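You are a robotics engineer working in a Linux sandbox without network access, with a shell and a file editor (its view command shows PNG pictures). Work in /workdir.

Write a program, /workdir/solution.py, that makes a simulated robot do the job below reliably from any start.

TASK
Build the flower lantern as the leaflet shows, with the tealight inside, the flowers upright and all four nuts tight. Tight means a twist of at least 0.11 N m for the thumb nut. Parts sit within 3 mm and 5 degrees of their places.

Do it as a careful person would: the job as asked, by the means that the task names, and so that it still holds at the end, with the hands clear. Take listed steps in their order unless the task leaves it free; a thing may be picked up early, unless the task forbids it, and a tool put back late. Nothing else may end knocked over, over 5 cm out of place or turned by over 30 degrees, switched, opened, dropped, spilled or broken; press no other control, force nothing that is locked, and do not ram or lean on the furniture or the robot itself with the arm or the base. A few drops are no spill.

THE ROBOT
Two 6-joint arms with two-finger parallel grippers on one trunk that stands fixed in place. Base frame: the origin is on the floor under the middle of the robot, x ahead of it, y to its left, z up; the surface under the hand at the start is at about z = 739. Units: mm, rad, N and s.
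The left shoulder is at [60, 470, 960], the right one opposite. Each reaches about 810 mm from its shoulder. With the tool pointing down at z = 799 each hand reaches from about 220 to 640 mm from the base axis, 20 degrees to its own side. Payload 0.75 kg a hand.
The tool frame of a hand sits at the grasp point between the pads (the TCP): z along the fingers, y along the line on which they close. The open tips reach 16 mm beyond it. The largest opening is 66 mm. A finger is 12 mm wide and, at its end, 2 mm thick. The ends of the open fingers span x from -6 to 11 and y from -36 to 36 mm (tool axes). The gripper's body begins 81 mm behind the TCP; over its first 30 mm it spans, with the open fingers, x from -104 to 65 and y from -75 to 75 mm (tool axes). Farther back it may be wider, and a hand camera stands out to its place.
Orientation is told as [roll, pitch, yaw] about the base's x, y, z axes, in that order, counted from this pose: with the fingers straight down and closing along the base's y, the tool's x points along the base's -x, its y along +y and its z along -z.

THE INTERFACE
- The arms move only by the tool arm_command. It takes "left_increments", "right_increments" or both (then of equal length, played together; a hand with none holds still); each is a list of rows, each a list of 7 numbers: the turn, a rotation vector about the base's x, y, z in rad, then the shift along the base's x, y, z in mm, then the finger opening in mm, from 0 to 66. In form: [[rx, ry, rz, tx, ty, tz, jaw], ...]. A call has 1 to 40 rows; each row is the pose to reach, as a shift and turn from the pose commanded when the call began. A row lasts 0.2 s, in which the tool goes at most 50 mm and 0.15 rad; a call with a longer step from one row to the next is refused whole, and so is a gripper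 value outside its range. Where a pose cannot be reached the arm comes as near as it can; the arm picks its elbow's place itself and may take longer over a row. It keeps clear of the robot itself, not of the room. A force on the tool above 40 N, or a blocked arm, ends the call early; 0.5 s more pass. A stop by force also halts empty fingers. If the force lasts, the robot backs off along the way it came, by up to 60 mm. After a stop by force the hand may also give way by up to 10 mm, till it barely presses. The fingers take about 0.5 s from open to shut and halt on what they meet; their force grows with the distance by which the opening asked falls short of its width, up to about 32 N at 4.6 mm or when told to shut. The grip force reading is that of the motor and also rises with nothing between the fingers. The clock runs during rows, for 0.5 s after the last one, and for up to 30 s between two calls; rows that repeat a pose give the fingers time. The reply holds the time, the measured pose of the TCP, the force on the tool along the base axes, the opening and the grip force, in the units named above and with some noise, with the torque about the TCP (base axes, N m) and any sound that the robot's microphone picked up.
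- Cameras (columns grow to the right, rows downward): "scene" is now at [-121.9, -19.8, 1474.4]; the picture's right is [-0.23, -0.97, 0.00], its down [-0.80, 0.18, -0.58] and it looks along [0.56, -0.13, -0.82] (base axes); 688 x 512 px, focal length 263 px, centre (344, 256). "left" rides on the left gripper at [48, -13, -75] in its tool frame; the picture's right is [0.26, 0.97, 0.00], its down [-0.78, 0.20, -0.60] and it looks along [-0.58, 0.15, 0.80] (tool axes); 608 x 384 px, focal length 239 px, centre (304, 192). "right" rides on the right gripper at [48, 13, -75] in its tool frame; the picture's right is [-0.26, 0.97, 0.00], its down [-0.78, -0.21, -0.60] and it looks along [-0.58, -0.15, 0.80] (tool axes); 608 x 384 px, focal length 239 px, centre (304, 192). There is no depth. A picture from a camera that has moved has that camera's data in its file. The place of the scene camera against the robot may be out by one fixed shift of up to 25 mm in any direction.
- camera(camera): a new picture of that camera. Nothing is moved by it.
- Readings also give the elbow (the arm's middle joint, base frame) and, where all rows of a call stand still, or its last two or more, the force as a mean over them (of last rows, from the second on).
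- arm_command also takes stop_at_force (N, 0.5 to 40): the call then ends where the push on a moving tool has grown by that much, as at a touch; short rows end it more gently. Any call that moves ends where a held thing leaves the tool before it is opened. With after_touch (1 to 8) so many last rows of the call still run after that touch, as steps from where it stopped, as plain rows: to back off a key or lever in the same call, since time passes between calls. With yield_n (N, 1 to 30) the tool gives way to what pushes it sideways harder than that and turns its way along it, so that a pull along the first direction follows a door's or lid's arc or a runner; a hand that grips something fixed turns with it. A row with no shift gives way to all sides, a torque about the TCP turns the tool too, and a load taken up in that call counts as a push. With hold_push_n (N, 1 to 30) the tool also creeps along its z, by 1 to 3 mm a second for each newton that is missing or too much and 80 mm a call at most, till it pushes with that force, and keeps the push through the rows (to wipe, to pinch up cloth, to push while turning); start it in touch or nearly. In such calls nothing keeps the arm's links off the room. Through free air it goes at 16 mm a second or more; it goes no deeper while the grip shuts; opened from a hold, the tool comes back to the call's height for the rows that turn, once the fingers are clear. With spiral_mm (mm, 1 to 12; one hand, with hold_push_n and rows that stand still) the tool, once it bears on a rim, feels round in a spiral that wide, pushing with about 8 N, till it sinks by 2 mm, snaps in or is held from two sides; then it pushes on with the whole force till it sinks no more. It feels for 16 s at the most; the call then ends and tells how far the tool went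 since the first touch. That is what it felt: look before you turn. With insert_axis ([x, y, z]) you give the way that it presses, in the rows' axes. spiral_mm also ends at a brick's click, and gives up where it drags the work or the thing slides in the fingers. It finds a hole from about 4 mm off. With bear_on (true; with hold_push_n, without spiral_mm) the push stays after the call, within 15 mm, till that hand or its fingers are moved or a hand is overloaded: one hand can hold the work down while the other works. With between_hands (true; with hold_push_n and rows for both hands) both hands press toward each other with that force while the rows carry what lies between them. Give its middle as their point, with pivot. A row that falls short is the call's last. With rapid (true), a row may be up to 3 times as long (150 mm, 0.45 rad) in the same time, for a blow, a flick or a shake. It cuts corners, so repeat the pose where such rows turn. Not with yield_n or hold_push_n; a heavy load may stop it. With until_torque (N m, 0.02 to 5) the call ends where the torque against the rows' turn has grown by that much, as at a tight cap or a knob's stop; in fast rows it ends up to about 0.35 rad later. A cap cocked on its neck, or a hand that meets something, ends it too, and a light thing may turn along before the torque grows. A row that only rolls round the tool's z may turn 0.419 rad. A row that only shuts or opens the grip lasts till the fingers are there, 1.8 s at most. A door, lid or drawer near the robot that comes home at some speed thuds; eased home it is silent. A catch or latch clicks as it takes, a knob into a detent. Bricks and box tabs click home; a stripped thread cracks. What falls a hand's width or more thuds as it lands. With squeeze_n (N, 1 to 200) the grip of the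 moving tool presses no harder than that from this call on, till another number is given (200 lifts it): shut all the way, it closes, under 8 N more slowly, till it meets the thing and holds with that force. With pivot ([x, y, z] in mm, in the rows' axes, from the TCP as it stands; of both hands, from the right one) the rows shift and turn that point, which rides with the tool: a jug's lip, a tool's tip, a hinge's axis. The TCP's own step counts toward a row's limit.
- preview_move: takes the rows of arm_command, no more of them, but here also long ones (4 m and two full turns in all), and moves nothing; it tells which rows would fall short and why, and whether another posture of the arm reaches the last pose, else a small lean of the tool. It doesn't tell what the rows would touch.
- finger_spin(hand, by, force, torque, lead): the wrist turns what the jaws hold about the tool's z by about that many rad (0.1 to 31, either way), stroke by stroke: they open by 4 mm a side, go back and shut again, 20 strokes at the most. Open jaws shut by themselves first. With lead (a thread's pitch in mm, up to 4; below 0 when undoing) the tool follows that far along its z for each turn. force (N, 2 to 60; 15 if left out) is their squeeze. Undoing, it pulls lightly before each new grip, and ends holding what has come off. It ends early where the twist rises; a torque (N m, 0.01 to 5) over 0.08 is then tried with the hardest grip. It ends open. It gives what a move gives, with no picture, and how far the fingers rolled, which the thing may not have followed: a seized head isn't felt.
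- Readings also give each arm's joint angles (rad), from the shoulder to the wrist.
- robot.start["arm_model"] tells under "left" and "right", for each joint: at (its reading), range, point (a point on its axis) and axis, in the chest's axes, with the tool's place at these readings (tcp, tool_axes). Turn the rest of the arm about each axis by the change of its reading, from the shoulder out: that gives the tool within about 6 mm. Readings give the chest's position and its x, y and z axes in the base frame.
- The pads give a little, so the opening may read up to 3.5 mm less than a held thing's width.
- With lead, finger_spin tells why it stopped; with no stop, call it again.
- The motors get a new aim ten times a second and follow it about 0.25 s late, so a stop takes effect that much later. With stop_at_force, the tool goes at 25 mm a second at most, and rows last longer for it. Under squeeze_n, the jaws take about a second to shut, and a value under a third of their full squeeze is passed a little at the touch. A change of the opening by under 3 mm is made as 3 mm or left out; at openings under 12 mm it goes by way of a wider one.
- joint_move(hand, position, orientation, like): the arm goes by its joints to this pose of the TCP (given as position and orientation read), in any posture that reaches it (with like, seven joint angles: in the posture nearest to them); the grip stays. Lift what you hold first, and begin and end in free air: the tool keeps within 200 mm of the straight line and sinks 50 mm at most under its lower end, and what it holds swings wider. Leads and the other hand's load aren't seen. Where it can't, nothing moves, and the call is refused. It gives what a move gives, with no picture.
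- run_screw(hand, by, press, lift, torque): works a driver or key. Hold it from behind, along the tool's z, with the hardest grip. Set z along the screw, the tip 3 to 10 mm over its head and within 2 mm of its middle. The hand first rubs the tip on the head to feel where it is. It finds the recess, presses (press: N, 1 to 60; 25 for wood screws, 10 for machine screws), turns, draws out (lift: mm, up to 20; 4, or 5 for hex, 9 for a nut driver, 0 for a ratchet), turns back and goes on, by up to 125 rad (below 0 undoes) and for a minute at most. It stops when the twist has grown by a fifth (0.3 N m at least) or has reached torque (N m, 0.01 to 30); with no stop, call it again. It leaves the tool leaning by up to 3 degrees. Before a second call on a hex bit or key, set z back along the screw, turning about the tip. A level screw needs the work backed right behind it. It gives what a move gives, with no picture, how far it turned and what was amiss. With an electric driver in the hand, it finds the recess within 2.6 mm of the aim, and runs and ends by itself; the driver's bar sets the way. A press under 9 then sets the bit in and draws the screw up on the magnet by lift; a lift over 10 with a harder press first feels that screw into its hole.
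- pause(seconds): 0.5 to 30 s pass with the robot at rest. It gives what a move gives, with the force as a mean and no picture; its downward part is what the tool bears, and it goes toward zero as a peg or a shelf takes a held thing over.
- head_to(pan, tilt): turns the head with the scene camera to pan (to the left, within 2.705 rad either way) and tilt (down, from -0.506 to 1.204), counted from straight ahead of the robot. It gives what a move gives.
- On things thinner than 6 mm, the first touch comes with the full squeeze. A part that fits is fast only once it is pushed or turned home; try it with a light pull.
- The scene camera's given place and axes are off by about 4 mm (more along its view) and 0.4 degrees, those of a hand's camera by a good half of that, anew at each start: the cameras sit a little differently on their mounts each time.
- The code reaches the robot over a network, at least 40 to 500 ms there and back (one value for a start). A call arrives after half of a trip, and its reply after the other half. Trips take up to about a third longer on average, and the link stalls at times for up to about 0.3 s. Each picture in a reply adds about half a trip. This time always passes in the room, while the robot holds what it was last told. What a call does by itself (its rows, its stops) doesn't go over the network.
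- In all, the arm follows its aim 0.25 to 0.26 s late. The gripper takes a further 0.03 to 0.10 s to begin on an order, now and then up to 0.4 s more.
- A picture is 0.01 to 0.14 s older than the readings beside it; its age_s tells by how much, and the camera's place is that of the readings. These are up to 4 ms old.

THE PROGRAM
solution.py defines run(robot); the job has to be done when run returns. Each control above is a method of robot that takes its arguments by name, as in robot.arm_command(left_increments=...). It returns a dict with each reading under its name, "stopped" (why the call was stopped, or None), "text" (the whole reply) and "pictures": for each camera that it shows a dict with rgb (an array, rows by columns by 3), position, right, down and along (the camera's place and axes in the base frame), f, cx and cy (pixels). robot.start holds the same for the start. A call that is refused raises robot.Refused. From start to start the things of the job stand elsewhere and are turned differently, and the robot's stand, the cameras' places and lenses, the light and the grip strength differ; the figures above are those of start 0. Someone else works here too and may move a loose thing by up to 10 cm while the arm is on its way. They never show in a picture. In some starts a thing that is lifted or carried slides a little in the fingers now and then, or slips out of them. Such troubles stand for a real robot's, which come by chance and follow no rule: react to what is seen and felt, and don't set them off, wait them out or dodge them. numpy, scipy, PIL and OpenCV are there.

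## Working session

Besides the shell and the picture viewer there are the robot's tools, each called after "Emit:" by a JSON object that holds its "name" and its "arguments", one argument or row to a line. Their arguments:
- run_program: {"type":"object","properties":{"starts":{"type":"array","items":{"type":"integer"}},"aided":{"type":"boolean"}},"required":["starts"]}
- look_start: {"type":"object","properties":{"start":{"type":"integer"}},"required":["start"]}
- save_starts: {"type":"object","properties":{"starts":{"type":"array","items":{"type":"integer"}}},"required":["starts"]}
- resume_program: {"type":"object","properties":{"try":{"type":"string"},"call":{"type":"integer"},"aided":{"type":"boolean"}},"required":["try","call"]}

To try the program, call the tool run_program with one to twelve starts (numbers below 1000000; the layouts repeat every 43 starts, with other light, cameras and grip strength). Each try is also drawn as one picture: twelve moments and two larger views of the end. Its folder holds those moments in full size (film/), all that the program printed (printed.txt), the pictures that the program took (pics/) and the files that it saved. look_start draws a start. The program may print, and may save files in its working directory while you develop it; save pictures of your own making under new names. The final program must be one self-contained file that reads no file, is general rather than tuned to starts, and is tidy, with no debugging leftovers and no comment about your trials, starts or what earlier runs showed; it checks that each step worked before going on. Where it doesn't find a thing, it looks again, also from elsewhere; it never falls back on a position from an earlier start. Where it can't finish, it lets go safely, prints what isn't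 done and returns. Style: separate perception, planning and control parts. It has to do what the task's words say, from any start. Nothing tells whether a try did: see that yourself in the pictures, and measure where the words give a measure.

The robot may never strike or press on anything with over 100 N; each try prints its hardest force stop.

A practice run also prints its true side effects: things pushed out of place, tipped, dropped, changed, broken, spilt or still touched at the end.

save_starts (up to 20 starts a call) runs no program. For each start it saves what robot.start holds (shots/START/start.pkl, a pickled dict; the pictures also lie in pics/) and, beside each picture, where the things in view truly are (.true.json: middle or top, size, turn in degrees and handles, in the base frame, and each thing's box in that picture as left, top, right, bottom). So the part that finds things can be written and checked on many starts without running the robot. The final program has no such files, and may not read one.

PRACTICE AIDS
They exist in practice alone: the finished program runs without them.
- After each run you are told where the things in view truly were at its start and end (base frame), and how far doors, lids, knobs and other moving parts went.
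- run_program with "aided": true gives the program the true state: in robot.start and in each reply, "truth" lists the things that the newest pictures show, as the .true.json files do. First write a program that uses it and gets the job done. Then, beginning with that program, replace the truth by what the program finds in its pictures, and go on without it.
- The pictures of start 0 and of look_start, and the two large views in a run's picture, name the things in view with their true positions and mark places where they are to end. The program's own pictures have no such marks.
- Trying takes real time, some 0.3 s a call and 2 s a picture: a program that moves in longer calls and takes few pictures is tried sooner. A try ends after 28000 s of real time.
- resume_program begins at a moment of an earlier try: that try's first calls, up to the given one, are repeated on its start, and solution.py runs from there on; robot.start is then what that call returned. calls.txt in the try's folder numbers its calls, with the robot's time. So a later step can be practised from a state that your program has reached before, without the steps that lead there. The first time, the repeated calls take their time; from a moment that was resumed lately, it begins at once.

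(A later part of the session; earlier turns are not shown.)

```bash
cd /workdir; sed -n 250,482p dev/p6_plan.py
```

```text
        """The (cost, side, grip) with which a part can be taken, were some others not there."""
        obstacles = self.obstacles(part, *without)
        takes = ((self.taking(side, part, grip, obstacles)[0], side, grip) for side in SIDES for grip in GRIPS[part.shape])
        return (take for take in takes if take[0] < np.inf)

    def shifting(self, part, users, reserved, avoided):
        """The cheapest (cost, part, side, grip, place) to take a part and set it down, see setting_down."""
        takes = list(self.takes(part))
        holds = [(cost + 40 * int(tilt_of(as_released(part.shape, grip.held))), side, grip.held, grip.width) for cost, side, grip in takes]
        cost, index, place = self.setting_down(part, holds, users, reserved, avoided) if takes else (np.inf, None, None)
        return (cost, part, *takes[index][1:], place) if cost < np.inf else (np.inf, part, None, None, None)

    def hindering(self, part):
        """The fewest loose neighbours that keep the hands from a part."""
        near = [other for other in self.bench.loose() if other.shape not in (BASE, PANE) and other is not part
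                and np.linalg.norm(other.middle - part.middle) < 160]
        groups = (group for count in range(3) for group in itertools.combinations(near, count))
        return next((group for group in groups if any(self.takes(part, *group))), ())

    def handles(self):
        """The grips by which the lantern can be dragged, in lists of one width."""
        bench, leans = self.bench, np.radians(np.arange(-40, 41, 10))
        if bench.built(ROOF):
            return [[Grip(UP * (POST_TOP + 22), (1, 0, 6), 2 * KNOB_RADIUS, t, k * np.pi / 8) for t in tilts(0, 30) for k in range(16)]]
        handles = []
        for seat, place in enumerate(ROD_PLACES):
            kinds = [(65, 4, ROD_WIDTH, 16) if seat in bench.open_seats(POST) else (85, 4, POST_WIDTH, 4)]
            for height, depth, width, turns in kinds + [(ROD_TOP - 5, 12, ROD_WIDTH, 16)] * bool(bench.built(PANE)):
                handles.append([Grip(place + UP * height, (2, 0, depth), width, t, 2 * np.pi * k / turns)
                                for t in leans for k in range(turns)])
        return handles

    def dragging(self, route):
        """The (side, grip, route) to drag the lantern along the route, or along as much of it as can be."""
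        base, lantern = self.bench.base.pose, self.bench.lantern()
        own, passed = self.obstacles(*self.bench.others(*lantern)), self.obstacles(*lantern)[::5]
        own, passed = (points[points[:, 2] > self.bench.level + 35] for points in (own, passed))
        while len(route) > 1:
            options = []
            for grips in self.handles():
                poses = list(itertools.accumulate(np.diff(route, axis=0), lambda T, step: trailing(T, grips[0], step), initial=base))
                shifts = np.array([apply(T, grips[0].point) for T in poses]) - apply(base, grips[0].point)
                swing = np.ptp(np.unwrap([yaw_of(T) for T in poses]))
                leading = unit(base[:2, :3] @ grips[0].point) @ unit(route[-1, :2])
                on_the_way = [np.vstack([passed, apply(T @ inverse(base), own[::5])]) - shift for T, shift in zip(poses, shifts)]
                obstacles = np.vstack([own, *on_the_way])
                tools = base @ np.array([grip.tool for grip in grips])
                steady = (abs(tools[:, :3, 1] @ unit(np.diff(route, axis=0)).T) > 0.8).all(1) | (grips[0].point[2] < TIPPING_HEIGHT)
                for side in SIDES if swing < 1.9 and steady.any() else ():
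                    cost, tool = self.best_tool(side, tools[steady], shifts + LIFT * UP, grips[0].opening, obstacles, STAND_OFF)
                    if tool is not None:
                        options.append((cost - leading + 2 * swing ** 2, side, grips[abs(tools - tool).sum((1, 2)).argmin()]))
            if options:
                return (*min(options, key=lambda option: option[0])[1:], route)
            route = route[:len(route) * 3 // 4]
        raise Trouble("the lantern can't be dragged")

    def aloft(self, side, T, load):
        """T raised till the hand and load, points in its frame, are over all on the bench."""
        lowest = apply(T, np.vstack([hand_model(round(FULL_OPENING))[1], load]))[:, 2].min()
        return self.drawn_in(side, raised(T, max(0, self.bench.ceiling() - lowest)))

    def drawn_in(self, side, T):
        """T shifted toward the shoulder as far as the arm's reach needs."""
        inward = unit((self.shoulder(side) - wrists(T)) * [1, 1, 0])
        while self.stretch(side, wrists(T)) > WRIST_REACH + 4:
            T = shifted(T, 2 * inward)
        return T

    def way(self, side, start, goal, load):
        """Tool poses that lead from start to goal: up, across and down, unless it is near."""
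        step = difference(goal, start)
        if np.hypot(*step[:2]) < 12 and np.linalg.norm(step[3:]) < 0.12:
            return between(start, goal)
        kinematics = self.kinematics[side]
        up, over = (self.aloft(side, T, load) for T in (start, goal))
        a, b = (kinematics.reading_for(T) for T in (up, over))
        across = [self.aloft(side, kinematics.true_tool(q), load) for q in np.linspace(a, b, 2 + int(abs(b - a).max() / 0.15))]
        return between(start, up) + across[1:] + between(over, goal)


# ======================================================================================
# Planning: where the lantern stands
# ======================================================================================

class Sites:
    """The arms reach over the lantern only on some of the board. This plans, on a grid of shifts
    from its present place, where it stands for each of the leaflet's steps that are left."""

    GRID = 20.0
    SHIFT_COST = 3.0        # of moving the lantern or another part
    OUT_OF_REACH = 70.0     # the cost of a seat that has to be filled with the lantern elsewhere
    PASSING, STANDING = 16.0, 45.0  # the room that it needs from loose parts

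    def __init__(self, planner, stay=True):
        self.planner, self.bench = planner, planner.bench
        self.base = self.bench.base.pose
        shifts = box(np.arange(-300, 301, self.GRID), np.arange(-600, 601, self.GRID), (0,))
        self.shifts = shifts[np.argsort(np.linalg.norm(shifts, axis=1))]
        room = np.minimum(-self.bench.beyond_edge(self.base[:3, 3] + self.shifts) - 62,
                          np.min([self.gaps(part.skin[::9], True) for part in self.bench.racks + self.bench.loose(PANE)], 0) - 20)
        allowed = room >= min(0, room[0] - 2)
        self.shifts, self.cramped = self.shifts[allowed], -0.2 * room[allowed].clip(max=0)
        self.cramped += 100 * (not stay) * (np.linalg.norm(self.shifts, axis=1) < 50)
        self.margin = 7.0 * self.shifts.any(1)  # a move doesn't end exactly where it should
        self.gap_to = {part: self.gaps(part.skin[::5], part.shape is POST) for part in self.bench.loose() if part.shape not in (BASE, PANE)}
        self.clearing = {part: self.SHIFT_COST * (50 if not any(planner.takes(part)) else 2 if part.shape.turns else 1)
                         for part in self.gap_to}
        self.costs = {shape: self.step_costs(shape) for shape in steps_from(self.bench.due())}
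        self.routes = self.plan()
        self.next_route = self.routes[self.bench.due()]

    def gaps(self, points, swinging=False):
        """How far the nearest of the points lies outside the base's outline, at each shift."""
        tree, shifts = KDTree(apply(inverse(self.base), points)[:, :2]), (self.shifts @ self.base[:3, :3])[:, :2]
        gaps = tree.query(shifts, p=np.inf)[0] - BASE_SIDE / 2
        return np.minimum(gaps, tree.query(shifts)[0] - BASE.radius + 10) if swinging else gaps

    def filling_costs(self, side, shape, seat, grip, lantern):
        """The cost of filling a seat, at each shift."""
        tools = self.bench.seat_pose(shape, seat) @ symmetries(shape, True) @ grip.tool
        distance = self.planner.stretch(side, wrists(tools) + UP * (ENTRY[shape] + 12) + self.shifts[:, None])
        costs = np.where(distance + self.margin[:, None] < WRIST_REACH, (np.maximum(distance - 565, 0) / 18) ** 2, np.inf)
        costs += 0.1 * lean_cost(tools)
        clear = [np.isfinite(costs[:, k]).any() and self.planner.clearance(T, grip.width + RELEASE, lantern) > 3
                 for k, T in enumerate(tools)]
        return costs[:, clear].min(1, initial=np.inf)

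    def fetching_costs(self, side, part, grip):
        """The cost of taking a part from beside the lantern, at each shift."""
        tools = part.pose @ symmetries(part.shape, tilt_of(part.pose) < 1) @ grip.tool
        costs = np.full(len(self.shifts), np.inf)
        for T, cost in zip(tools, self.planner.rough_costs(side, tools, [LIFT * UP], STAND_OFF)):
            if cost < np.inf:
                points = apply(T, hand_model(round(grip.opening))[1])
                gaps = self.gaps(points[points[:, 2] < self.bench.level + ROD_TOP + 4])
                costs = np.minimum(costs, np.where(gaps > self.margin - 7, 0.1 * cost, np.inf))
        return costs

    def relay_costs(self, side, part):
        """The cost of shifting a part to where a hand can take it to build it in, at each shift."""
        planner, shape = self.planner, part.shape
        staying = [other for other in self.gap_to if other.shape in steps_from(shape)[1:]] + self.bench.racks
        places, costs = planner.spots(shape, np.vstack([other.skin[::5] for other in staying] or [np.zeros((0, 3))]))
        takes = [planner.reach_costs(taker, places, shape, grip.held, WRIST_REACH - 8) for taker in SIDES for grip in GRIPS[shape][::2]
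                 if planner.rough_costs(taker, part.pose @ symmetries(shape) @ grip.tool, [LIFT * UP], STAND_OFF).min() < np.inf]
        costs = costs + np.min(takes or [np.full(len(places), np.inf)], 0)
        costs += np.min([planner.reach_costs(side, places, shape, grip.held, WRIST_REACH - 8) for grip in BUILDING_GRIPS[shape]], 0)
        away = (places - self.base[:3, 3] - self.shifts[:, None]) @ self.base[:3, :2]
        clear = abs(away).max(2) - BASE_SIDE / 2 > max(65, shape.radius + 15) + self.margin[:, None]
        return self.SHIFT_COST + np.where(clear, 0.3 * costs, np.inf).min(1, initial=40)

    def step_costs(self, shape):
        """The cost of building in what is left of a shape, at each shift."""
        bench = self.bench
        earlier = [other for other in SEATS if other not in steps_from(shape)]
        lantern = np.vstack([bench.base.skin, *(apply(self.base @ seat, other.skin) for other in earlier for seat in SEATS[other])])
        seats, parts = bench.open_seats(shape), bench.loose(shape)
        table = np.full((len(seats), len(seats), len(self.shifts)), np.inf)
        for side in SIDES:
            relays = [np.inf if shape is PANE else self.relay_costs(side, part) for part in parts]
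            for grip in BUILDING_GRIPS[shape]:
                filling = np.array([self.filling_costs(side, shape, seat, grip, lantern) for seat in seats])
                fetching = np.zeros_like(filling)
                for row, part, relay in zip(fetching, parts, relays):
                    row += np.minimum(relay, self.fetching_costs(side, part, grip))
                table = np.minimum(table, fetching[:, None] + filling)
        orders = itertools.permutations(range(len(seats)))
        return np.min([table[range(len(seats)), order].clip(max=self.OUT_OF_REACH).sum(0) for order in orders], 0)

    def hems_in(self, part):
        """At each shift, whether a part has to be cleared away before the lantern is moved there."""
        return self.gap_to[part] < (self.PASSING if part.shape is ROOF else self.STANDING)

    def move_costs(self, shape):
        """The cost of moving the lantern from each shift to each before a step, and the shift passed last on the way."""
        lengths = np.linalg.norm(self.shifts[:, None] - self.shifts, axis=2)
        late = PANE not in steps_from(shape) or self.bench.built(PANE)
        steps, arriving = lengths / 300, np.full(len(lengths), self.SHIFT_COST * (4 if late else 1))
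        for part, gap in self.gap_to.items():
            if part.shape in steps_from(shape):
                hit = gap < min(self.PASSING, gap[0] - 1)
                steps += self.clearing[part] * np.outer(~hit, hit)
                arriving += self.clearing[part] * (self.hems_in(part) & ~hit)
        costs, before = dijkstra(np.where(lengths < 1.5 * self.GRID, steps, 0), return_predecessors=True)
        return (costs + arriving) * (lengths > 0), before

    def plan(self):
        """For each shape that is left, the indices of the shifts along which the lantern moves before it is built in."""
        value, choices = 0, []
        for shape in reversed(steps_from(self.bench.due())):
            costs, before = self.move_costs(shape)
            costs += value + self.costs[shape] + self.cramped
            value = costs.min(1)
            choices.insert(0, (shape, costs.argmin(1), before))
        here, routes = 0, {}
        for shape, goals, before in choices:
            route = [goals[here]]
            while route[0] != here:
                route.insert(0, before[here, route[0]])
            here, routes[shape] = route[-1], route
        log("sites %.1f" % value[0], [tuple((self.base[:2, 3] + self.shifts[r[-1]][:2]).round().astype(int).tolist()) for r in routes.values()])
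        return routes

    def hopeless(self):
        shape = self.bench.due()
        return self.costs[shape].min() >= self.OUT_OF_REACH * len(self.bench.open_seats(shape))

    def blockers(self):
        """The loose parts that are in the way of the next move."""
        route = self.next_route
        return [part for part, gap in self.gap_to.items()
                if gap[route[1:]].min() < min(self.PASSING, gap[0] - 1) or self.hems_in(part)[route[-1]]]

    def users(self, shape):
        """The (side, grip) that are likely to build in a shape."""
        place = self.base[:3, 3] + self.shifts[self.routes[shape][-1]]
        distances = {side: self.planner.stretch(side, place) for side in SIDES}
        return [(side, grip) for side in SIDES if distances[side] < min(distances.values()) + 40 for grip in BUILDING_GRIPS[shape][::2]]

    def swept(self, route, shape):
        """Points that mark the room which the lantern needs from a shape, along a route and at its end."""
        outline = box(*[np.linspace(-BASE_SIDE / 2, BASE_SIDE / 2, 13)] * 2, (0,))
        return np.vstack([*(apply(self.base, 1.15 * outline) + self.shifts[k] for k in route),
                          apply(self.base, (1.65 if len(route) > 1 and shape is not ROOF else 1) * outline) + self.shifts[route[-1]],
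                          apply(self.base, outline) + self.shifts[route[-1]] + UP * ROD_TOP])

    def shifting(self, part, users=None, keep_clear=()):
        """Planner.shifting to a place that the lantern doesn't need, nor the hands to get at some other parts."""
        routes = [route for shape, route in self.routes.items() if part.shape in steps_from(shape)]
        reserved, avoided = ([self.swept(route, part.shape) for route in chosen] for chosen in (routes[:1], routes))
        reserved += [other.middle + radius * ring_directions(24) for other in keep_clear for radius in range(20, 141, 20)]
        return self.planner.shifting(part, users or self.users(part.shape), np.vstack(reserved), np.vstack(avoided))
```

```bash
cd /workdir; cat dev/p7_arm.py; cat dev/p5_world.py
```

```text
# ======================================================================================
# Control: one arm
# ======================================================================================

class Arm:
    """Moves a tool to true poses, making up for the sag and the friction of the arm's joints."""

    # A joint rests at its command plus its sag, give or take its friction; both grow with the weight's lever.
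    SAG = np.array([0, 15.5, 7.4, 45, 22, 0]) / 1000
    FRICTION = np.array([2.6, 6.2, 6.1, 1.4, 2.9, 3.7]) / 1000
    LOAD_FRICTION = np.array([0, 8.6, 0.8, 3, 3.8, 0]) / 1000

    def __init__(self, robot, side):
        self.robot, self.side = robot, side
        mount = inverse(self.read_pose(robot.start)) @ camera_pose(robot.start["pictures"][side])
        self.kinematics = Kinematics((60, 470 * SIDES[side], 960), mount)
        self.bias = np.zeros(6)    # what the commands need besides, learnt on the way
        self.balance = np.ones(3)  # the camera's white balance
        self.jaw = FULL_OPENING
        self.read(robot.start)
        self.order = self.read_pose(robot.start)  # the commanded pose

    def read_pose(self, reply):
        return pose(reply[self.side + "_position"], tool_axes(*reply[self.side + "_orientation"]))

    def read(self, reply):
        self.joints = self.kinematics.solve(self.read_pose(reply))
        self.angles = list(reply[self.side + "_joint angles"])
        self.opening = reply[self.side + "_grip_width"]
        self.force = np.array(reply[self.side + "_ft_force"])
        self.twist = -self.read_pose(reply)[:3, 2] @ reply[self.side + "_torque"]

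    @property
    def tool(self):
        return self.kinematics.true_tool(self.joints)

    @property
    def command(self):
        return self.kinematics.solve(self.order)

    def look(self):
        view = View(self.robot.camera(camera=self.side)["pictures"][self.side], self.side, self.kinematics, self.opening)
        view.balance = self.balance
        return view

    def band(self, q):
        """The middle and the half width of the commands under which the joints rest at q."""
        levers = self.kinematics.weight_arms(q + self.kinematics.errors[:6])
        return q - self.SAG * levers + self.bias, self.FRICTION + self.LOAD_FRICTION * abs(levers)

    def strain(self):
        """Where each command stands in its band: beyond -1 and 1 the joint pushes against something."""
        middle, half = self.band(self.joints)
        return (self.command - middle) / half

    def take_charge(self):
        """Commands the arm to stay where it is, so that the commanded pose is known exactly."""
        self.order = self.kinematics.forward(self.band(self.joints)[0])
        position, orientation = self.order[:3, 3], Rotation.from_matrix(self.order[:3, :3] @ POINTING_DOWN).as_euler("xyz")
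        try:
            self.read(self.robot.joint_move(hand=self.side, position=position.tolist(), orientation=orientation.tolist(), like=self.angles))
        except self.robot.Refused as refusal:
            print(f"The {self.side} arm keeps its command: {refusal}")

    def postures(self, poses):
        postures = [self.kinematics.reading_for(T) for T in poses]
        if any(q is None for q in postures):
            raise Trouble(f"a pose is out of the {self.side} arm's reach")
        return postures

    def commands(self, postures, speed):
        """Commanded joint angles, row by row, that lead the joints through the postures."""
        stations, strain = [self.taut(postures[0] - self.joints)], self.strain().clip(-1, 1)
        for before, q in zip([self.joints, *postures], postures):
            strain = np.where(abs(q - before) > 4e-4, np.sign(q - before), strain)
            middle, half = self.band(q)
            stations.append(middle + strain * half)
        fine = np.vstack([stations[0], *(np.linspace(a, b, 2 + int(abs(b - a).max() / 0.05))[1:]
                                         for a, b in zip(stations, stations[1:]))])
        tools = [self.kinematics.forward(q) for q in fine]
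        steps = np.array([difference(b, a) for a, b in zip(tools, tools[1:])])
        cost = np.maximum(np.linalg.norm(steps[:, :3], axis=1) / (0.2 * speed), np.linalg.norm(steps[:, 3:], axis=1) / 0.135)
        reached = np.r_[0, np.cumsum(cost + 1e-9)]
        marks = np.linspace(0, reached[-1], int(reached[-1]) + 2)
        if len(marks) > 2:
            marks = np.insert(marks, -1, 0.25 * marks[-2] + 0.75 * marks[-1])
        rows = np.array([np.interp(marks[1:], reached, column) for column in fine.T]).T
        return np.vstack([self.ramp(stations[0]), rows]) if abs(stations[0] - self.command).max() > 0.003 else rows

    def taut(self, step):
        """The command at which no joint has moved yet, but all are about to make their step."""
        middle, half = self.band(self.joints)
        slack = (abs(step) > 4e-4) & (np.sign(step) * self.strain() < 0.8)
        return np.where(slack, middle + 0.8 * np.sign(step) * half, self.command)

    def ramp(self, command):
        """Commanded joint angles, row by row, that lead straight to a command."""
        return np.linspace(self.command, command, 2 + int(abs(command - self.command).max() / 0.04))[1:]

    def play(self, poses, **options):
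        """Commands the poses, one a row, in one call; tells why it was stopped, if it was."""
        steps = [difference(T, self.order) for T in poses]
        for before, step in zip(steps, steps[1:]):
            if before[3:] @ step[3:] < -1:  # past half a turn
                step[3:] -= 2 * np.pi * unit(step[3:])
        rows = [[*map(float, step[3:]), *map(float, step[:3]), float(self.jaw)] for step in steps]
        reply = self.robot.arm_command(**{self.side + "_increments": rows}, **options)
        self.read(reply)
        self.order = poses[-1]
        stopped = "out of reach" if "out of reach" in reply["text"] else reply["stopped"]
        if stopped:
            self.take_charge()
        return stopped

    def send(self, commands, bearing=False):
        """Plays commanded joint angles; bearing tells that the tool may press on something at their end."""
        before, passed = self.joints, np.vstack([self.command, commands])
        for first in range(0, len(commands), 38):
            stopped = self.play([self.kinematics.forward(q) for q in commands[first:first + 38]])
            if stopped:
                raise Trouble(f"the {self.side} arm was stopped: {stopped}")
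        if not bearing:
            went, last, strain = self.joints - before, passed[-1] - passed[max(len(passed) - 3, 0)], self.strain()
            expected = np.where((abs(went) > 0.004) & (went * last > 0), np.sign(went), strain.clip(-1, 1))
            self.bias += 0.3 * ((strain - expected) * self.band(self.joints)[1]).clip(-0.01, 0.01)

    def relax(self):
        """Takes back what the commands lie beyond the thing that the tool bears on."""
        middle, half = self.band(self.joints)
        self.play([self.kinematics.forward(q) for q in self.ramp(middle + 0.5 * half * self.strain().clip(-1, 1))])

    def roll(self, angle, pace=0.4, sink=0.0, **options):
        """Turns the wrist alone, by pace a row, while the command sinks by sink."""
        shares = np.linspace(0, 1, 2 + int(abs(angle) / pace))[1:]
        return self.play([raised(self.order @ pose(axes=rot_z(share * angle)), -share * sink) for share in shares], **options)

    def set_jaw(self, opening, **options):
        self.jaw = float(np.clip(opening, 0, FULL_OPENING))
        self.roll(0, **options)

    def follow(self, poses, speed=200, bearing=False):
        self.send(self.commands(self.postures(poses), speed), bearing)

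    def line(self, T, speed=100, bearing=False):
        self.follow(between(self.tool, T), speed, bearing)

    def miss(self, T, point):
        """By what shift of the point (given in the tool's frame) and what turn the tool misses T."""
        return difference(T @ pose(point), self.tool @ pose(point))

    def settle(self, T, point=(0, 0, 0), across=0.5, along=1.5, angle=0.012, tries=4, bearing=False):
        """Nudges the joints until the point lies within across (level) and along (in height) of its place."""
        allowed = np.array([across, across, along, angle, angle, angle])
        for k in range(tries):
            miss = self.miss(T, point)
            if np.hypot(*miss[:2]) < across and (abs(miss) < allowed).all() or (miss[2] < -1 and self.force[2] > 9):
                break
            self.nudge(miss * (1 if k < 2 else 0.6), point, allowed, bearing)

    def nudge(self, miss, point, allowed, bearing):
        """One small step, preferring joints that need not turn back."""
        q = self.joints + self.kinematics.deviation(self.joints)
        slopes = self.kinematics.jacobian(q, apply(self.kinematics.forward(q), point)) / allowed[:, None]
        half, strain, best = self.band(self.joints)[1], self.strain().clip(-1, 1), (np.inf, None)
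        for used in np.array(list(itertools.product((True, False), repeat=6))[:-1]):
            step, part = np.zeros(6), slopes[:, used]
            step[used] = np.linalg.solve(part.T @ part + np.eye(used.sum()) / 0.1 ** 2, part.T @ (miss / allowed))
            scatter = (0.2 * half.clip(max=0.006) + 0.12 * half * abs(np.sign(step) - strain)) * used * np.linalg.norm(slopes, axis=0)
            best = min(best, (((slopes @ step - miss / allowed) ** 2).sum() + scatter @ scatter, step), key=lambda pair: pair[0])
        step = best[1]
        change = step + half * np.where(step != 0, np.sign(step) - strain, 0)
        self.send(self.ramp(self.command + change), bearing)


# ======================================================================================
# What is known of the bench
# ======================================================================================

TABLE = 739.0
RACK = Shape("rack", "tan", 4.0, 2).block((52, 18, 13)).finish()
POST_TOP = POCKET_FLOOR + POST_HEIGHT

# Where the parts belong, in the base's frame, in the leaflet's order.
SEATS = {
    TEALIGHT: [pose(UP * BASE_TOP)],
    POST: [pose(place + UP * POCKET_FLOOR) for place in ROD_PLACES],
    PANE: [standing(0, 0, BASE_TOP, k * np.pi / 2) @ pose((0, 40, 0)) for k in range(4)],
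    ROOF: [pose(UP * POST_TOP)],
    NUT: [pose(place + UP * (POST_TOP + ROOF_PLATE)) for place in ROD_PLACES],
}
# How far above its seat a part first meets what guides it there.
ENTRY = {TEALIGHT: RING_TOP - BASE_TOP, POST: ROD_TOP - POCKET_FLOOR, PANE: POST_TOP - BASE_TOP,
         ROOF: ROD_TOP - POST_TOP, NUT: ROD_TOP - POST_TOP - ROOF_PLATE}


def steps_from(shape):
    return list(SEATS)[list(SEATS).index(shape):]


class Part:
    """A thing at its pose; seat is its number among SEATS once it is built in."""

    def __init__(self, shape, T):
        self.shape, self.pose, self.seat = shape, T, None
        self.tight = self.retried = False

    @property
    def middle(self):
        return apply(self.pose, self.shape.middle)

    @property
    def skin(self):
        return apply(self.pose, self.shape.skin)


class Bench:
    """The board, the parts and the panes' racks."""

    def __init__(self):
        self.board = pose((450, 0, TABLE + BOARD_SIZE[2]))  # the middle of its top, until it is found
        self.base = Part(BASE, self.board)
        self.parts, self.racks = [self.base], []

    @property
    def level(self):
        return self.board[2, 3]

    def loose(self, shape=None):
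        return [part for part in self.parts if shape in (None, part.shape) and part.seat is None]

    def fallen(self):
        """The nuts that lie loose on the roof."""
        return [nut for nut in self.loose(NUT) if nut.pose[2, 3] > self.level + POST_TOP]

    def built(self, shape=None):
        return [part for part in self.parts if shape in (None, part.shape) and part.seat is not None]

    def lantern(self):
        return [self.base, *self.built()]

    def open_seats(self, shape):
        return [k for k in range(len(SEATS[shape])) if k not in [part.seat for part in self.built(shape)]]

    def missing(self, shape):
        return len(SEATS[shape]) - sum(part.shape is shape for part in self.parts)

    def due(self):
        """The shape that is to be built in next, or None."""
        return next((shape for shape in SEATS if self.open_seats(shape)), None)

    def riders(self):
        """The parts that are built in, with their poses in the base's frame."""
        return [Part(part.shape, inverse(self.base.pose) @ part.pose) for part in self.built()]

    def seat_pose(self, shape, seat):
        return self.base.pose @ SEATS[shape][seat]

    def others(self, *parts):
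        return [part for part in self.parts + self.racks if part not in parts]

    def move_base(self, T):
        change, self.base.pose = T @ inverse(self.base.pose), T
        for part in self.built():
            part.pose = change @ part.pose

    def beyond_edge(self, points):
        """How far points lie outside the board's outline."""
        return (abs(apply(inverse(self.board), points)[..., :2]) - BOARD_SIZE[:2] / 2).max(-1)

    def outward(self, point):
        """The direction in which the board's nearest edge faces."""
        local = apply(inverse(self.board), point)[:2]
        axis = np.argmax(abs(local) - BOARD_SIZE[:2] / 2)
        return self.board[:3, axis] * np.sign(local[axis])

    def height_over_ground(self, points):
        """The distance of points from the board or the table."""
        over = points[..., 2] - self.level
        return np.minimum(np.maximum(over, self.beyond_edge(points)), over + BOARD_SIZE[2])

    def bears(self, part):
        """Whether a loose part rests on the board or the table, or on the roof between the rods."""
        local = apply(inverse(self.base.pose), part.skin) - UP * (POST_TOP + ROOF_PLATE)
        on_roof = abs(local[:, 2].min()) < 5 and 6 < np.linalg.norm((ROD_PLACES - local.mean(0))[:, :2], axis=1).min() < 50
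        return abs(self.height_over_ground(part.skin).min()) < 6 or on_roof and bool(self.built(ROOF))

    def ceiling(self):
        """The height above which all is clear."""
        return max([self.level + ROD_TOP] + [part.pose[2, 3] + part.shape.height for part in self.built()]) + 18
```

```bash
cd /workdir; sed -n 1,290p dev/p8_skills.py
```

```text
# ======================================================================================
# Control: the hands' skills
# ======================================================================================

PARKED = {side: pose((260, 440 * sign, 1000), POINTING_DOWN) for side, sign in SIDES.items()}
# From where the left hand surveys the bench (x, y, z, roll, pitch, yaw); the right one mirrors it.
SURVEY = ((240, 370, 1000, 0.1, 0.3, 0.2), (330, 330, 1000, 0, 0.2, -0.2), (430, 340, 980, 0.1, -0.1, 0.6),
          (530, 300, 965, 0, -0.35, -0.3), (510, 210, 975, 0.15, -0.3, 0.5), (520, 150, 965, -0.35, -0.4, -0.9),
          (430, 130, 990, -0.35, -0.1, -1.6), (400, 200, 950, 0.05, 0.15, -2.3), (290, 130, 1020, -0.25, 0.1, -1.2),
          (250, 130, 980, -0.1, 0.15, -0.3), (350, 150, 950, 0.2, -0.2, 0.5), (450, 140, 950, -0.15, -0.25, 0.0),
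          (400, 300, 1010, 0, 0.1, 2.0))
# The aim is off by these shifts in turn, where a part doesn't go in at once.
SEARCH = np.vstack([np.zeros((2, 3)), 1.2 * ring_directions(4), 2.2 * ring_directions(6) @ rot_z(0.5), 3.2 * ring_directions(6)])
STROKE = 2.7          # the wrist rolls from minus to plus this angle
FREE_RUN = 35.5       # a nut turns at least this far from the start of its thread before it meets the roof
NUT_OPENING = 33.0
GENTLE_SQUEEZE, FULL_SQUEEZE = 12.0, 200.0  # in N; the tealight's shell is thin
TIGHT = 0.19          # the twist, in N m, to which the nuts are tightened; the wrist's friction is part of it


class Hand:
    """An arm that takes, carries and puts the bench's parts."""

    def __init__(self, arm, planner):
        self.arm, self.side, self.planner, self.bench = arm, arm.side, planner, planner.bench
        self.part = self.grip = self.held = None  # what it holds, how, and at which pose in the tool's frame
        self.goal = None                          # the pose, in the base's frame, at which that is to sit
        self.view = None

    # ---- moving and looking

    def load(self):
        return np.zeros((0, 3)) if self.part is None else apply(self.held, self.part.shape.skin[::7])

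    def aloft(self, T):
        return self.planner.aloft(self.side, T, self.load())

    def travel(self, T):
        self.arm.follow(self.planner.way(self.side, self.arm.tool, T, self.load()))
        self.carry()

    def park(self):
        if np.linalg.norm(difference(self.arm.tool, PARKED[self.side])[:3]) > 40:
            self.travel(self.aloft(PARKED[self.side]))

    def carry(self):
        if self.part is not None:
            self.part.pose = self.arm.tool @ self.held

    def look(self):
        self.carry()
        self.view = self.arm.look()
        return self.view

    def survey(self, variant):
        """Views of this hand's half of the bench; each variant looks from somewhat elsewhere."""
        sign, views = SIDES[self.side], []
        if self.part is None:
            self.arm.jaw = FULL_OPENING
        for x, y, z, roll, pitch, yaw in SURVEY:
            place = np.array([x, y * sign, z]) + min(variant, 1) * rot_z(2.4 * variant) @ (35, 0, 0)
            self.travel(self.aloft(pose(place, tool_axes(roll * sign, pitch, yaw * sign + 0.3 * np.sin(variant)))))
            views.append(self.look())
            if self.part is not None:
                self.view.free = self.view.uncovered(self.load())
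        self.park()
        return views

    def locate(self, part, shift=3.0):
        """Corrects, by the last view, the pose of a part that stands on the bench."""
        if part is self.bench.base:
            return self.locate_lantern(shift)
        on_edge = -2 < self.bench.beyond_edge(part.pose[:3, 3]) < part.shape.radius
        flat = not on_edge and tilt_of(part.pose) < (0.1 if part.shape.turns or part in self.bench.fallen() else 0.5)
        lean = 0.003 if flat else 0.03 if part.shape.turns else 0.05
        spread = spread_of([shift, shift, 0.5 if flat else 0.9], [lean, lean, shift / max(part.shape.radius, 40)])
        if part.shape is PANE:
            fit = fit_racked(part.pose, shift, [self.view], self.bench.others(part))
        else:
            fit = fit_shape(part.shape, levelled(part.pose) if flat else part.pose, spread, [self.view], self.bench.others(part))
        log("   locate", part.shape.name, txt(fit.pose), mm(difference(fit.pose, part.pose)), "%.2f %d" % (fit.support, fit.seen))
        debug(self.view, part.shape, fit.pose, self.bench.others(part), False, (), fit.support)
        if fit.seen > 60:
            if fit.support < (0.35 if np.linalg.norm((fit.pose - part.pose)[:3, 3]) < shift else 0.5):
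                raise Trouble(f"the {part.shape.name} is not where it was")
            part.pose = fit.pose

    def locate_lantern(self, shift, pivot=None, swing=0.0):
        """Corrects the lantern's pose by the last view; it may have swung about a pivot.
        The little that shows past the held roof only serves as a check."""
        bench = self.bench
        guesses = swung(bench.base.pose, bench.base.pose[:3, 3] if pivot is None else pivot, swing)
        fit = fit_lantern(guesses, spread_of([shift, shift, max(0.5, shift / 4)], [0.003, 0.003, shift / 80]), [self.view], bench)
        debug(self.view, BASE, fit.pose, bench.others(*bench.lantern()), False, bench.riders(), fit.support)
        if fit.seen > 200 and fit.support <= 0.4:
            raise Trouble("the lantern is not where it was")
        hidden = self.part is not None and self.part.shape is ROOF
        plainly_moved = fit.seen >= 400 and np.linalg.norm((fit.pose - bench.base.pose)[:2, 3]) >= 5
        if fit.support > 0.4 and fit.seen > 60 and (plainly_moved or not hidden):
            bench.move_base(fit.pose)

    def squared(self, held):
        """A pose in the tool's frame without what the pads don't allow."""
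        axes, shape = held[:3, :3], self.part.shape
        point = apply(held, self.grip.point) * [1, 0, 1]
        axes = turn_between(axes[:, 2], unit(axes[:, 2] * [1, 0, 1])) @ axes
        if shape in (POST, PANE):
            axes = axes @ rot_z(-wrap(np.arctan2(axes[1, 0], axes[1, 1]), np.pi))
        return pose(point, axes) @ pose(-self.grip.point)

    def feel_held(self, pivoted=False):
        """Looks how the held part lies between the pads."""
        fit = fit_held(self.part.shape, self.squared(self.held), self.look(), pivoted)
        log("   held", mm(difference(fit.pose, self.held)), "%.2f %d" % (fit.support, fit.seen))
        debug(self.view, self.part.shape, fit.pose, (), True, (), fit.support)
        if fit.support < (0.22 if self.part.shape is NUT else 0.35) or not self.holds(self.grip.width):
            raise Trouble(f"the {self.part.shape.name} isn't seen between the fingers")
        self.hold_at(fit.pose)

    def hold_at(self, held):
        """Notes the held part's pose in the tool's frame, and which grip that is if a nut has turned."""
        self.held = held
        if self.part.shape is NUT and held[:3, 2] @ self.grip.held[:3, 2] < 0.98:
            self.grip = max(GRIPS[NUT], key=lambda grip: held[:3, 2] @ grip.held[:3, 2])
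        self.carry()

    # ---- taking and putting

    def holds(self, width):
        return -max(3.8, 0.15 * width) < self.arm.opening - width < 1.5 and self.arm.opening > 1.2

    def shut_on(self, shape, width):
        self.arm.set_jaw(0, squeeze_n=GENTLE_SQUEEZE if shape is TEALIGHT else FULL_SQUEEZE)
        log("   width", self.arm.opening)
        if not self.holds(width):
            raise Trouble(f"the grip missed the {shape.name}")

    def grasp(self, part, grip, tool):
        """Looks at the part from near and shuts the fingers on it; returns where the tool was to be for that."""
        arm, in_part, middle = self.arm, inverse(part.pose) @ tool, part.middle
        arm.jaw = grip.opening
        self.travel(backed(tool, STAND_OFF))
        self.look()
        self.locate(part)
        ideal = part.pose @ in_part
        may_turn = part.shape.turns or self.planner.clearance(ideal, grip.opening, self.planner.obstacles(part)) > 1.5
        tool = ideal if may_turn else shifted(tool, part.middle - middle)
        arm.line(backed(tool, 22))
        arm.line(backed(tool, 5), 60)
        arm.settle(tool, across=1.0, along=1.0, angle=0.02, tries=6)
        log("   at grip", mm(arm.miss(tool, (0, 0, 0))))
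        self.shut_on(part.shape, grip.width)
        return ideal

    def take(self, part, grip):
        arm = self.arm
        tool = self.grasp(part, grip, self.planner.taking(self.side, part, grip, self.planner.obstacles(part))[1])
        self.part, self.grip = part, grip
        self.held = self.squared(inverse(arm.tool) @ tool @ grip.held)
        into = np.kron(np.eye(2), arm.tool[:3, :3].T)
        spread = into @ spread_of([1.5, 1.5, 0.5], [0.005, 0.005, 0.02]) @ into.T
        fit = fit_shape(part.shape, self.held, spread, [self.look()], self.bench.others(part), held=True)
        log("   gripped", mm(difference(fit.pose, self.held)), "%.2f %d" % (fit.support, fit.seen))
        self.held, gripped = fit.pose, self.view
        arm.line(raised(arm.tool, LIFT), 60)
        self.feel_held()
        if part.shape is NUT:
            reversal = signs_of_reversal(gripped, gripped.tool @ fit.pose) + signs_of_reversal(self.view, part.pose)
            log("   reversal %.2f" % reversal)
            if reversal > 0:
                self.hold_at(self.held @ pose(UP * NUT_HEIGHT, rot_y(np.pi)))

    def press(self, T, depth):
        """Goes down to depth below T, or bears on what is in the way; returns how far above T the tool then is."""
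        self.arm.line(raised(T, -depth), 20, bearing=True)
        self.carry()
        return self.arm.tool[2, 3] - T[2, 3]

    def let_go(self):
        self.arm.relax()
        self.carry()
        self.arm.set_jaw(self.arm.opening + 1 + RELEASE)
        self.part = None
        self.arm.line(self.planner.drawn_in(self.side, raised(self.arm.tool, STAND_OFF)), 60)

    def ways_held(self):
        """The poses in the tool's frame to plan with: as the part is held and, if that is near enough, as it was to be."""
        off = difference(*(held @ pose(self.grip.point) for held in (self.held, self.grip.held)))
        return [self.held, self.grip.held][:2 if np.linalg.norm(off[:3]) < 5 and np.linalg.norm(off[3:]) < 0.1 else 1]

    def placing(self, places, lift=LIFT):
        """The pose in which the held part is best let go on one of the places, or None."""
        obstacles = self.planner.obstacles(self.part)
        for held in self.ways_held():
            tool = self.planner.putting(self.side, self.part.shape, places, held, self.grip.width, obstacles, lift)[1]
            if tool is not None:
                return tool @ held

    def seating(self, seat):
        return self.placing([self.bench.seat_pose(self.part.shape, seat)], ENTRY[self.part.shape] + 12)

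    def put(self, places):
        """Stands the held part on the best of the places."""
        part, place = self.part, self.placing(places)
        if place is None:
            raise Trouble(f"the {part.shape.name} can't be put down as it is held")
        tipped = tilt_of(place) > 0.1
        self.travel(raised(place @ inverse(self.held), LIFT + 5))
        self.feel_held()
        self.arm.line(raised(place @ inverse(self.held), 8), 60)
        left = self.press(place @ inverse(self.held), 4)
        log("   put", "%.1f" % left, self.arm.force)
        if left > 4:
            raise Trouble(f"something is in the way of the {part.shape.name}")
        self.let_go()
        part.pose = at_rest(part, places[0][2, 3])
        self.look()
        self.locate(part, 5.0 if tipped else 2.0)

    def lay_down(self):
        """Lowers the held part, however it lies between the pads, on a roomy place and lets go."""
        places, crowding = self.planner.spots(self.part.shape, self.planner.obstacles(self.part))
        height = max(FINGERTIP, self.load()[:, 2].max())
        place = places[np.argmin(crowding + stretch_cost(self.planner.stretch(self.side, places + UP * (height + Kinematics.HAND + LIFT))))]
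        self.travel(pose(place + UP * (height + LIFT), POINTING_DOWN))
        self.press(pose(place + UP * height, POINTING_DOWN), 4)
        self.let_go()

    def drag(self, grip, route):
        """Slides the lantern over the board, by each of the route's shifts in turn, watching how it swings."""
        arm, bench = self.arm, self.bench
        tool = self.grasp(bench.base, grip, bench.base.pose @ grip.tool)
        handle, may_tip = apply(bench.base.pose, grip.point), grip.point[2] > TIPPING_HEIGHT
        in_tool, start, origin, sink = apply(inverse(tool), handle), arm.tool, bench.base.pose[:3, 3], 1.5
        bench.move_base(shifted(bench.base.pose, (apply(start, in_tool) - handle) * [1, 1, 0]))
        for shift in route[1:]:
            step = (origin + shift - bench.base.pose[:3, 3]) * [1, 1, 0]
            goal = shifted(arm.tool, apply(trailing(bench.base.pose, grip, step), grip.point) - apply(bench.base.pose, grip.point))
            goal = pose([*goal[:2, 3], start[2, 3] - sink], start[:3, :3])
            if self.planner.stretch(self.side, wrists(goal)) > WRIST_REACH + 5:
                break
            before = arm.tool
            arm.line(goal, 60, bearing=True)
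            rise = arm.tool[2, 3] - start[2, 3]
            if may_tip and rise > 6.5:
                arm.line(before, 25, bearing=True)
                break
            sink = np.clip(sink + rise - 0.4, 1, 3 if may_tip else 8)  # the pull makes the soft arm ride up
            T, handle = trailing(bench.base.pose, grip, step), apply(arm.tool, in_tool)
            bench.move_base(shifted(T, (handle - apply(T, grip.point)) * [1, 1, 0]))
            log("   drag", mm(arm.miss(goal, (0, 0, 0))), arm.force, arm.opening, "rise %.1f sink %.1f" % (arm.tool[2, 3] - start[2, 3], sink))
            if grip.width == ROD_WIDTH:
                self.look()
                self.locate_lantern(3.0, handle, 0.4)
        left = self.press(pose([*arm.tool[:2, 3], start[2, 3]], arm.tool[:3, :3]), 4)
        log("   dragged %.1f" % left)
        if left > 3.8 and grip.width == POST_WIDTH and not bench.built(PANE):
            self.keep_post(grip)
            raise Trouble("the post by which the lantern was dragged has left its pocket")
        self.let_go()
        self.look()
        self.locate_lantern(5.0, handle, 0.4)

    def keep_post(self, handle):
        """From now on, counts the post that served as a handle as a part that is held."""
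        self.part = min(self.bench.built(POST), key=lambda post: np.linalg.norm(post.middle - self.arm.tool[:3, 3]))
        self.grip = min(GRIPS[POST], key=lambda grip: abs(grip.tilt - handle.tilt))
        self.part.seat, self.held = None, self.grip.held @ pose(UP * (POCKET_FLOOR + self.grip.point[2] - handle.point[2]))

    def withdraw(self):
        """Gets clear after some trouble, with the part only if that is still held."""
        arm = self.arm
        arm.relax()
        if self.part is not None and not self.holds(self.grip.width):
            self.part = None
        if self.part is None and arm.jaw == 0:
            arm.set_jaw(arm.opening + 1 + RELEASE)
        arm.line(self.aloft(arm.tool), 60)
        self.park()

    # ---- building

    def aim(self, height):
        """The tool's pose with the held part at a height over its seat."""
        base = self.bench.base.pose
        return pose(apply(base, self.goal[:3, 3] + UP * height), rot_z(yaw_of(base)) @ self.goal[:3, :3]) @ inverse(self.held)

    def inspect(self, shape, seat, grip):
```

```bash
cd /workdir; sed -n 290,546p dev/p8_skills.py
```

```text
    def inspect(self, shape, seat, grip):
        """Finds the lantern with the empty hand, from where it is going to build in a part."""
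        self.arm.jaw = FULL_OPENING
        self.travel(self.aloft(self.planner.building(self.side, shape, seat, grip.held, grip.width, self.planner.obstacles())[1]))
        self.look()
        self.locate_lantern(7.0)

    def viewpoint(self, near):
        """A pose level with near from which the camera shows the lantern well."""
        group, best = self.bench.lantern(), (-np.inf, near)
        for shift in np.vstack([np.zeros(3), *(radius * ring_directions(8) for radius in (45, 90, 135))]):
            T = shifted(near, shift)
            if 800 - 3 * np.linalg.norm(shift) > best[0] and self.planner.stretch(self.side, wrists(T)) < WRIST_REACH:
                others = [*self.bench.others(*group, self.part), Part(self.part.shape, T @ self.held)]
                length = np.minimum(group_edges(group, np.eye(4), self.view.moved_to(T), others, False)[4], 3).sum()
                best = max(best, (min(length, 800) - 3 * np.linalg.norm(shift), T), key=lambda pair: pair[0])
        return best[1]

    def bring(self, seat):
        """Brings the held part near a seat and finds how the two lie."""
        bench, shape = self.bench, self.part.shape
        if shape is NUT:
            self.square_nut()
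        place = self.seating(seat)
        if place is None:
            raise Trouble(f"the {shape.name} can't be built in as it is held")
        axes = (inverse(bench.base.pose) @ place)[:3, :3]
        self.goal = pose(SEATS[shape][seat][:3, 3], axes)
        if shape is NUT:
            self.goal[:3, :3] = rot_z(self.arm.postures([place @ inverse(self.held)])[0][5] + STROKE) @ axes
        self.travel(self.viewpoint(self.aloft(self.aim(ENTRY[shape] + 12))))
        self.feel_held()
        self.locate_lantern(4.0)

    def hover(self, entry, offset, pivoted):
        """Sets the held part just over the height at which something guides it to its seat; returns the
        tool's pose at the touch."""
        arm, guided = self.arm, entry < ENTRY[self.part.shape]
        arm.line(self.aim(entry + 6), 25, guided)
        self.feel_held(pivoted)
        self.locate_lantern(1.5)
        over = shifted(self.aim(entry + 3), offset)
        arm.line(over, 20, guided)
        arm.settle(over, self.held[:3, 3], across=0.7, tries=3, bearing=guided)
        log("   above", mm(arm.miss(over, self.held[:3, 3])), arm.force, arm.bias * 1e3)
        return raised(over, -3)

    def went_straight(self, entry):
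        """Whether the held part is seen to be in its guides, and not just to have turned or slid between the pads."""
        before = self.held
        self.feel_held(True)
        turn = np.linalg.norm(difference(self.held, before)[3:])
        log("   straight %.3f %.1f" % (turn, self.arm.tool[2, 3] - self.aim(entry)[2, 3]))
        return turn < 0.045 and self.arm.tool[2, 3] < self.aim(entry)[2, 3] - 2.5

    def feed(self, entry, offsets):
        """Sets the held part into what guides it from a height over its seat on, searching if it lands on the rim."""
        for k, offset in enumerate(offsets):
            left = self.press(self.hover(entry, offset, k > 0), 7)
            log("   in %.1f" % left, self.arm.force)
            if left < -3.7 and (self.arm.force[2] < 9 or entry < 10) and (self.part.shape is not PANE or self.went_straight(entry)):
                return
            if self.part.shape is ROOF and left > 1:  # the rods are higher than they seemed
                self.bench.move_base(raised(self.bench.base.pose, min(left - 1, 4)))
            self.arm.line(self.aim(entry + 11), 30, bearing=True)
        raise Trouble(f"the {self.part.shape.name} doesn't go in")

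    def lower(self):
        """Leads the held part down to its seat."""
        arm, shape = self.arm, self.part.shape
        if ENTRY[shape] > 30:
            if any(self.press(self.aim(ENTRY[shape] - depth), 0) > 5 for depth in (17, 29)):
                raise Trouble(f"the {shape.name} jams")
            arm.line(self.aim(18), 45, bearing=True)
            log("   down", mm(arm.miss(self.aim(18), self.held[:3, 3])), arm.force)
        if shape is POST:
            self.feed(BASE_TOP - POCKET_FLOOR, 0.6 * SEARCH[:12])
        for depth in (4, 6, 8):
            left = self.press(self.aim(0), depth)
            log("   seat %.1f" % left, arm.force)
            if left < (2.0 if depth < 8 else 3.6):
                return
            arm.line(raised(arm.tool, 6), 30, bearing=True)
        raise Trouble(f"the {shape.name} doesn't go home")

    def build(self, seat):
        """Builds in the held part."""
        part, bench = self.part, self.bench
        self.bring(seat)
        if part.shape is NUT:
            return self.screw_on(seat)
        self.travel(self.aim(ENTRY[part.shape] + 16))
        self.feed(ENTRY[part.shape], SEARCH)
        self.lower()
        self.let_go()
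        part.seat, part.pose = seat, bench.seat_pose(part.shape, seat)
        try:
            self.look()
            self.locate_lantern(2.0)
            seen = look_at_seat(part.shape, seat, [self.view], bench, bench.others(part), 0.4, 9.0)
            if seen is None or seen.seat is None:
                raise Trouble(f"the {part.shape.name} doesn't sit in its place")
        except Trouble:
            part.seat = None
            raise

    # ---- the nuts

    def square_nut(self):
        """Takes the held nut to lie exactly along the tool, unless it was seen to have tipped."""
        if self.grip not in BUILDING_GRIPS[NUT]:
            raise Trouble("the nut has tipped between the fingers")
        self.held = pose(self.held[:3, 3], self.grip.held[:3, :3])

    def sight_rod(self, seat):
        """Corrects the lantern's place by a rod's tip, seen from two sides past the held nut: the roof has play."""
        bench = self.bench
        self.travel(self.planner.drawn_in(self.side, self.aim(ENTRY[NUT] + 35)) @ pose(axes=rot_z(np.pi)))
        views = [self.look()]
        self.arm.roll(-np.pi)
        views.append(self.look())
        for view in views:
            view.free = view.uncovered(self.load(), margin=2)
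        self.locate_lantern(1.5)
        tip = bench.base.pose @ pose(ROD_PLACES[seat] + UP * (ROD_TOP - ROD_TIP.height))
        fit = fit_shape(ROD_TIP, tip, spread_of(1.3, 1e-4), views)
        log("   tip", mm(difference(fit.pose, tip))[:3], "%.2f %d" % (fit.support, fit.seen), *[(fit_shape(ROD_TIP, tip, spread_of([1.3, 1.3, 0.01], 1e-4), [v]).pose - tip)[:2, 3] for v in views])
        debug(self.view, ROD_TIP, fit.pose, (), False, (), fit.support)
        if fit.support < 0.35:
            raise Trouble("the rod's tip isn't seen")
        bench.move_base(shifted(bench.base.pose, (fit.pose - tip)[:3, 3] * [1, 1, 0]))

    def line_up(self, offset):
        """Sets the held nut just over its rod; returns the tool's pose at the touch. The aim has to be true:
        the jolt with which the thread takes a nut that is held aside can throw a post out of its pocket."""
        arm = self.arm
        for _ in range(5):
            arm.line(self.aim(ENTRY[NUT] + 10), 50)
            self.feel_held()
            self.square_nut()
            over = shifted(self.aim(ENTRY[NUT] + 3.5), offset)
            arm.line(raised(over, 0.5), 20)
            arm.settle(over, self.held[:3, 3], across=0.6, along=2.0, tries=4)
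            log("   above", mm(arm.miss(over, self.held[:3, 3])), arm.force, self.held[:3, 3])
            if np.hypot(*arm.miss(over, self.held[:3, 3])[:2]) < 0.8:
                return raised(over, -3.5)
        raise Trouble("the nut can't be lined up with its rod")

    def screw_on(self, seat):
        """Starts the held nut on its rod, and screws it down."""
        arm, nut = self.arm, self.part
        for offset in 0.7 * SEARCH[:6]:
            self.square_nut()
            self.sight_rod(seat)
            self.press(self.line_up(offset), 6)
            log("   on rod", arm.tool[2, 3], arm.force)
            turned = STROKE - arm.joints[5]
            arm.roll(turned)
            arm.relax()
            self.feel_held()
            height = nut.pose[2, 3] - self.bench.seat_pose(NUT, seat)[2, 3]
            log("   height %.1f" % height)
            if height < ENTRY[NUT] - 1 and self.grip in BUILDING_GRIPS[NUT]:
                self.part, nut.seat, nut.pose = None, seat, raised(self.bench.seat_pose(NUT, seat), height)
                return self.screw_down(nut, turned)
            arm.roll(-STROKE - arm.joints[5], sink=-1.0)
            arm.line(raised(arm.tool, 14), 30, bearing=True)
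        raise Trouble("the nut doesn't go on its rod")

    def over_nut(self, nut, axes):
        """The tool's pose to turn a nut, with the fingertips clear of the roof."""
        plate = self.bench.seat_pose(NUT, nut.seat)[2, 3]
        return pose([*nut.pose[:2, 3], max(plate + 4.5, nut.pose[2, 3] + 2) + FINGERTIP], axes)

    def return_to(self, nut):
        """Brings the open fingers round a nut that is on its rod."""
        grip = BUILDING_GRIPS[NUT][0]
        tool = self.planner.building(self.side, NUT, nut.seat, grip.held, grip.width, self.planner.obstacles(nut))[1]
        axes = rot_z(self.arm.postures([tool])[0][5] - STROKE) @ tool[:3, :3]
        self.arm.jaw = NUT_OPENING
        self.travel(raised(self.over_nut(nut, axes), 25))
        self.look()
        self.locate_lantern(3.0)
        self.arm.line(raised(self.over_nut(nut, axes), 14), 30)
        self.arm.settle(raised(self.over_nut(nut, axes), 10), across=1.0)
        self.arm.line(raised(self.over_nut(nut, axes), 2), 30)

    def regrip(self, nut, least_gap):
        """Opens, rolls back, sees that the nut is on its rod, that far over the roof, and shuts on it again."""
        arm, bench = self.arm, self.bench
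        arm.set_jaw(NUT_OPENING)
        low = bench.seat_pose(NUT, nut.seat)[2, 3] + 3 + FINGERTIP - arm.tool[2, 3]
        if low > 0:
            arm.line(raised(arm.tool, low + 2), 20)
            log("   lifted %.1f" % low, arm.tool[2, 3])
        views = [self.look()]
        arm.roll(-STROKE - arm.joints[5])
        fit = fit_nut_on_rod(nut.pose, [*views, self.look()], bench.others(nut))
        gap = fit.pose[2, 3] - bench.seat_pose(NUT, nut.seat)[2, 3]
        log("   nut gap %.2f" % gap, mm(difference(fit.pose, nut.pose))[:3], "%.2f" % fit.support, apply(inverse(arm.tool), fit.pose[:3, 3]))
        debug(self.view, NUT, fit.pose, (), False, (), fit.support)
        if fit.support < 0.4 or gap < least_gap:
            raise Trouble("the nut isn't seen on its rod")
        bench.move_base(shifted(bench.base.pose, (fit.pose - nut.pose)[:3, 3] * [1, 1, 0]))
        nut.pose = levelled(fit.pose)
        tool = self.over_nut(nut, rot_z(yaw_of(arm.tool @ pose(axes=POINTING_DOWN))) @ POINTING_DOWN)
        miss = arm.miss(tool, (0, 0, 12))
        if np.hypot(*miss[:2]) > 1.5 or abs(miss[2]) > 1.5 or np.hypot(*miss[3:5]) > 0.025:
            arm.settle(tool, (0, 0, 12), across=1.0, along=1.2, angle=0.016)
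            log("   settled", mm(miss), mm(arm.miss(tool, (0, 0, 12))))
        self.shut_on(NUT, 2 * NUT_RADIUS)

    def stroke(self, free):
        """Turns the gripped nut, briskly by as much as it is known to run free and then step by step,
        till it resists or the wrist's stroke ends; tells whether it resists."""
        arm = self.arm
        if free > 0.3 and arm.roll(min(free, STROKE - arm.joints[5]), until_torque=0.12):
            return True
        while arm.joints[5] < STROKE - 0.1:
            arm.roll(0.15)
            log("   step q6 %.2f" % arm.joints[5], "%.2f" % arm.twist, arm.force)
            if arm.twist > 0.095:
                return True
        return False

    def tighten(self):
        """Twists the gripped nut, pressing on it so that the lantern doesn't turn along; tells whether it is tight."""
        arm, twists = self.arm, [0.0]
        for k in range(14):
            arm.roll(0.025, sink=0.7 * (k < 8))
            twists.append(arm.twist)
            log("   more q6 %.2f" % arm.joints[5], "%.2f" % arm.twist, arm.force)
            if min(twists[-2:]) > TIGHT or (k > 2 and max(twists[-3:]) < 0.07) or arm.joints[5] > STROKE + 0.25:
                break
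        return min(twists[-2:]) > TIGHT or np.median(twists[-5:]) > 0.8 * TIGHT

    def screw_down(self, nut, turned=None):
        """Screws down a nut round which the fingers are, and which has been turned by that much, if that is known."""
        arm, resisted = self.arm, False
        for _ in range(14):
            just_started = turned is not None and turned < 3 * STROKE
            self.regrip(nut, 1.5 if just_started else -np.inf)  # lower, it would lie beside the rod
            begin = arm.joints[5]
            resisted = self.stroke(0.0 if resisted or turned is None else FREE_RUN - turned)
            nut.tight = resisted and self.tighten()
            if turned is not None:
                turned += arm.joints[5] - begin
            log("   turned", turned, arm.twist, arm.force, nut.tight)
            if nut.tight:
                break
            arm.relax()
            nut.pose = raised(nut.pose, -0.6)
        self.let_go()
        self.look()
        self.locate_lantern(4.0, nut.pose[:3, 3], 0.75)
        if not nut.tight:
            raise Trouble("the nut doesn't get tight")
```

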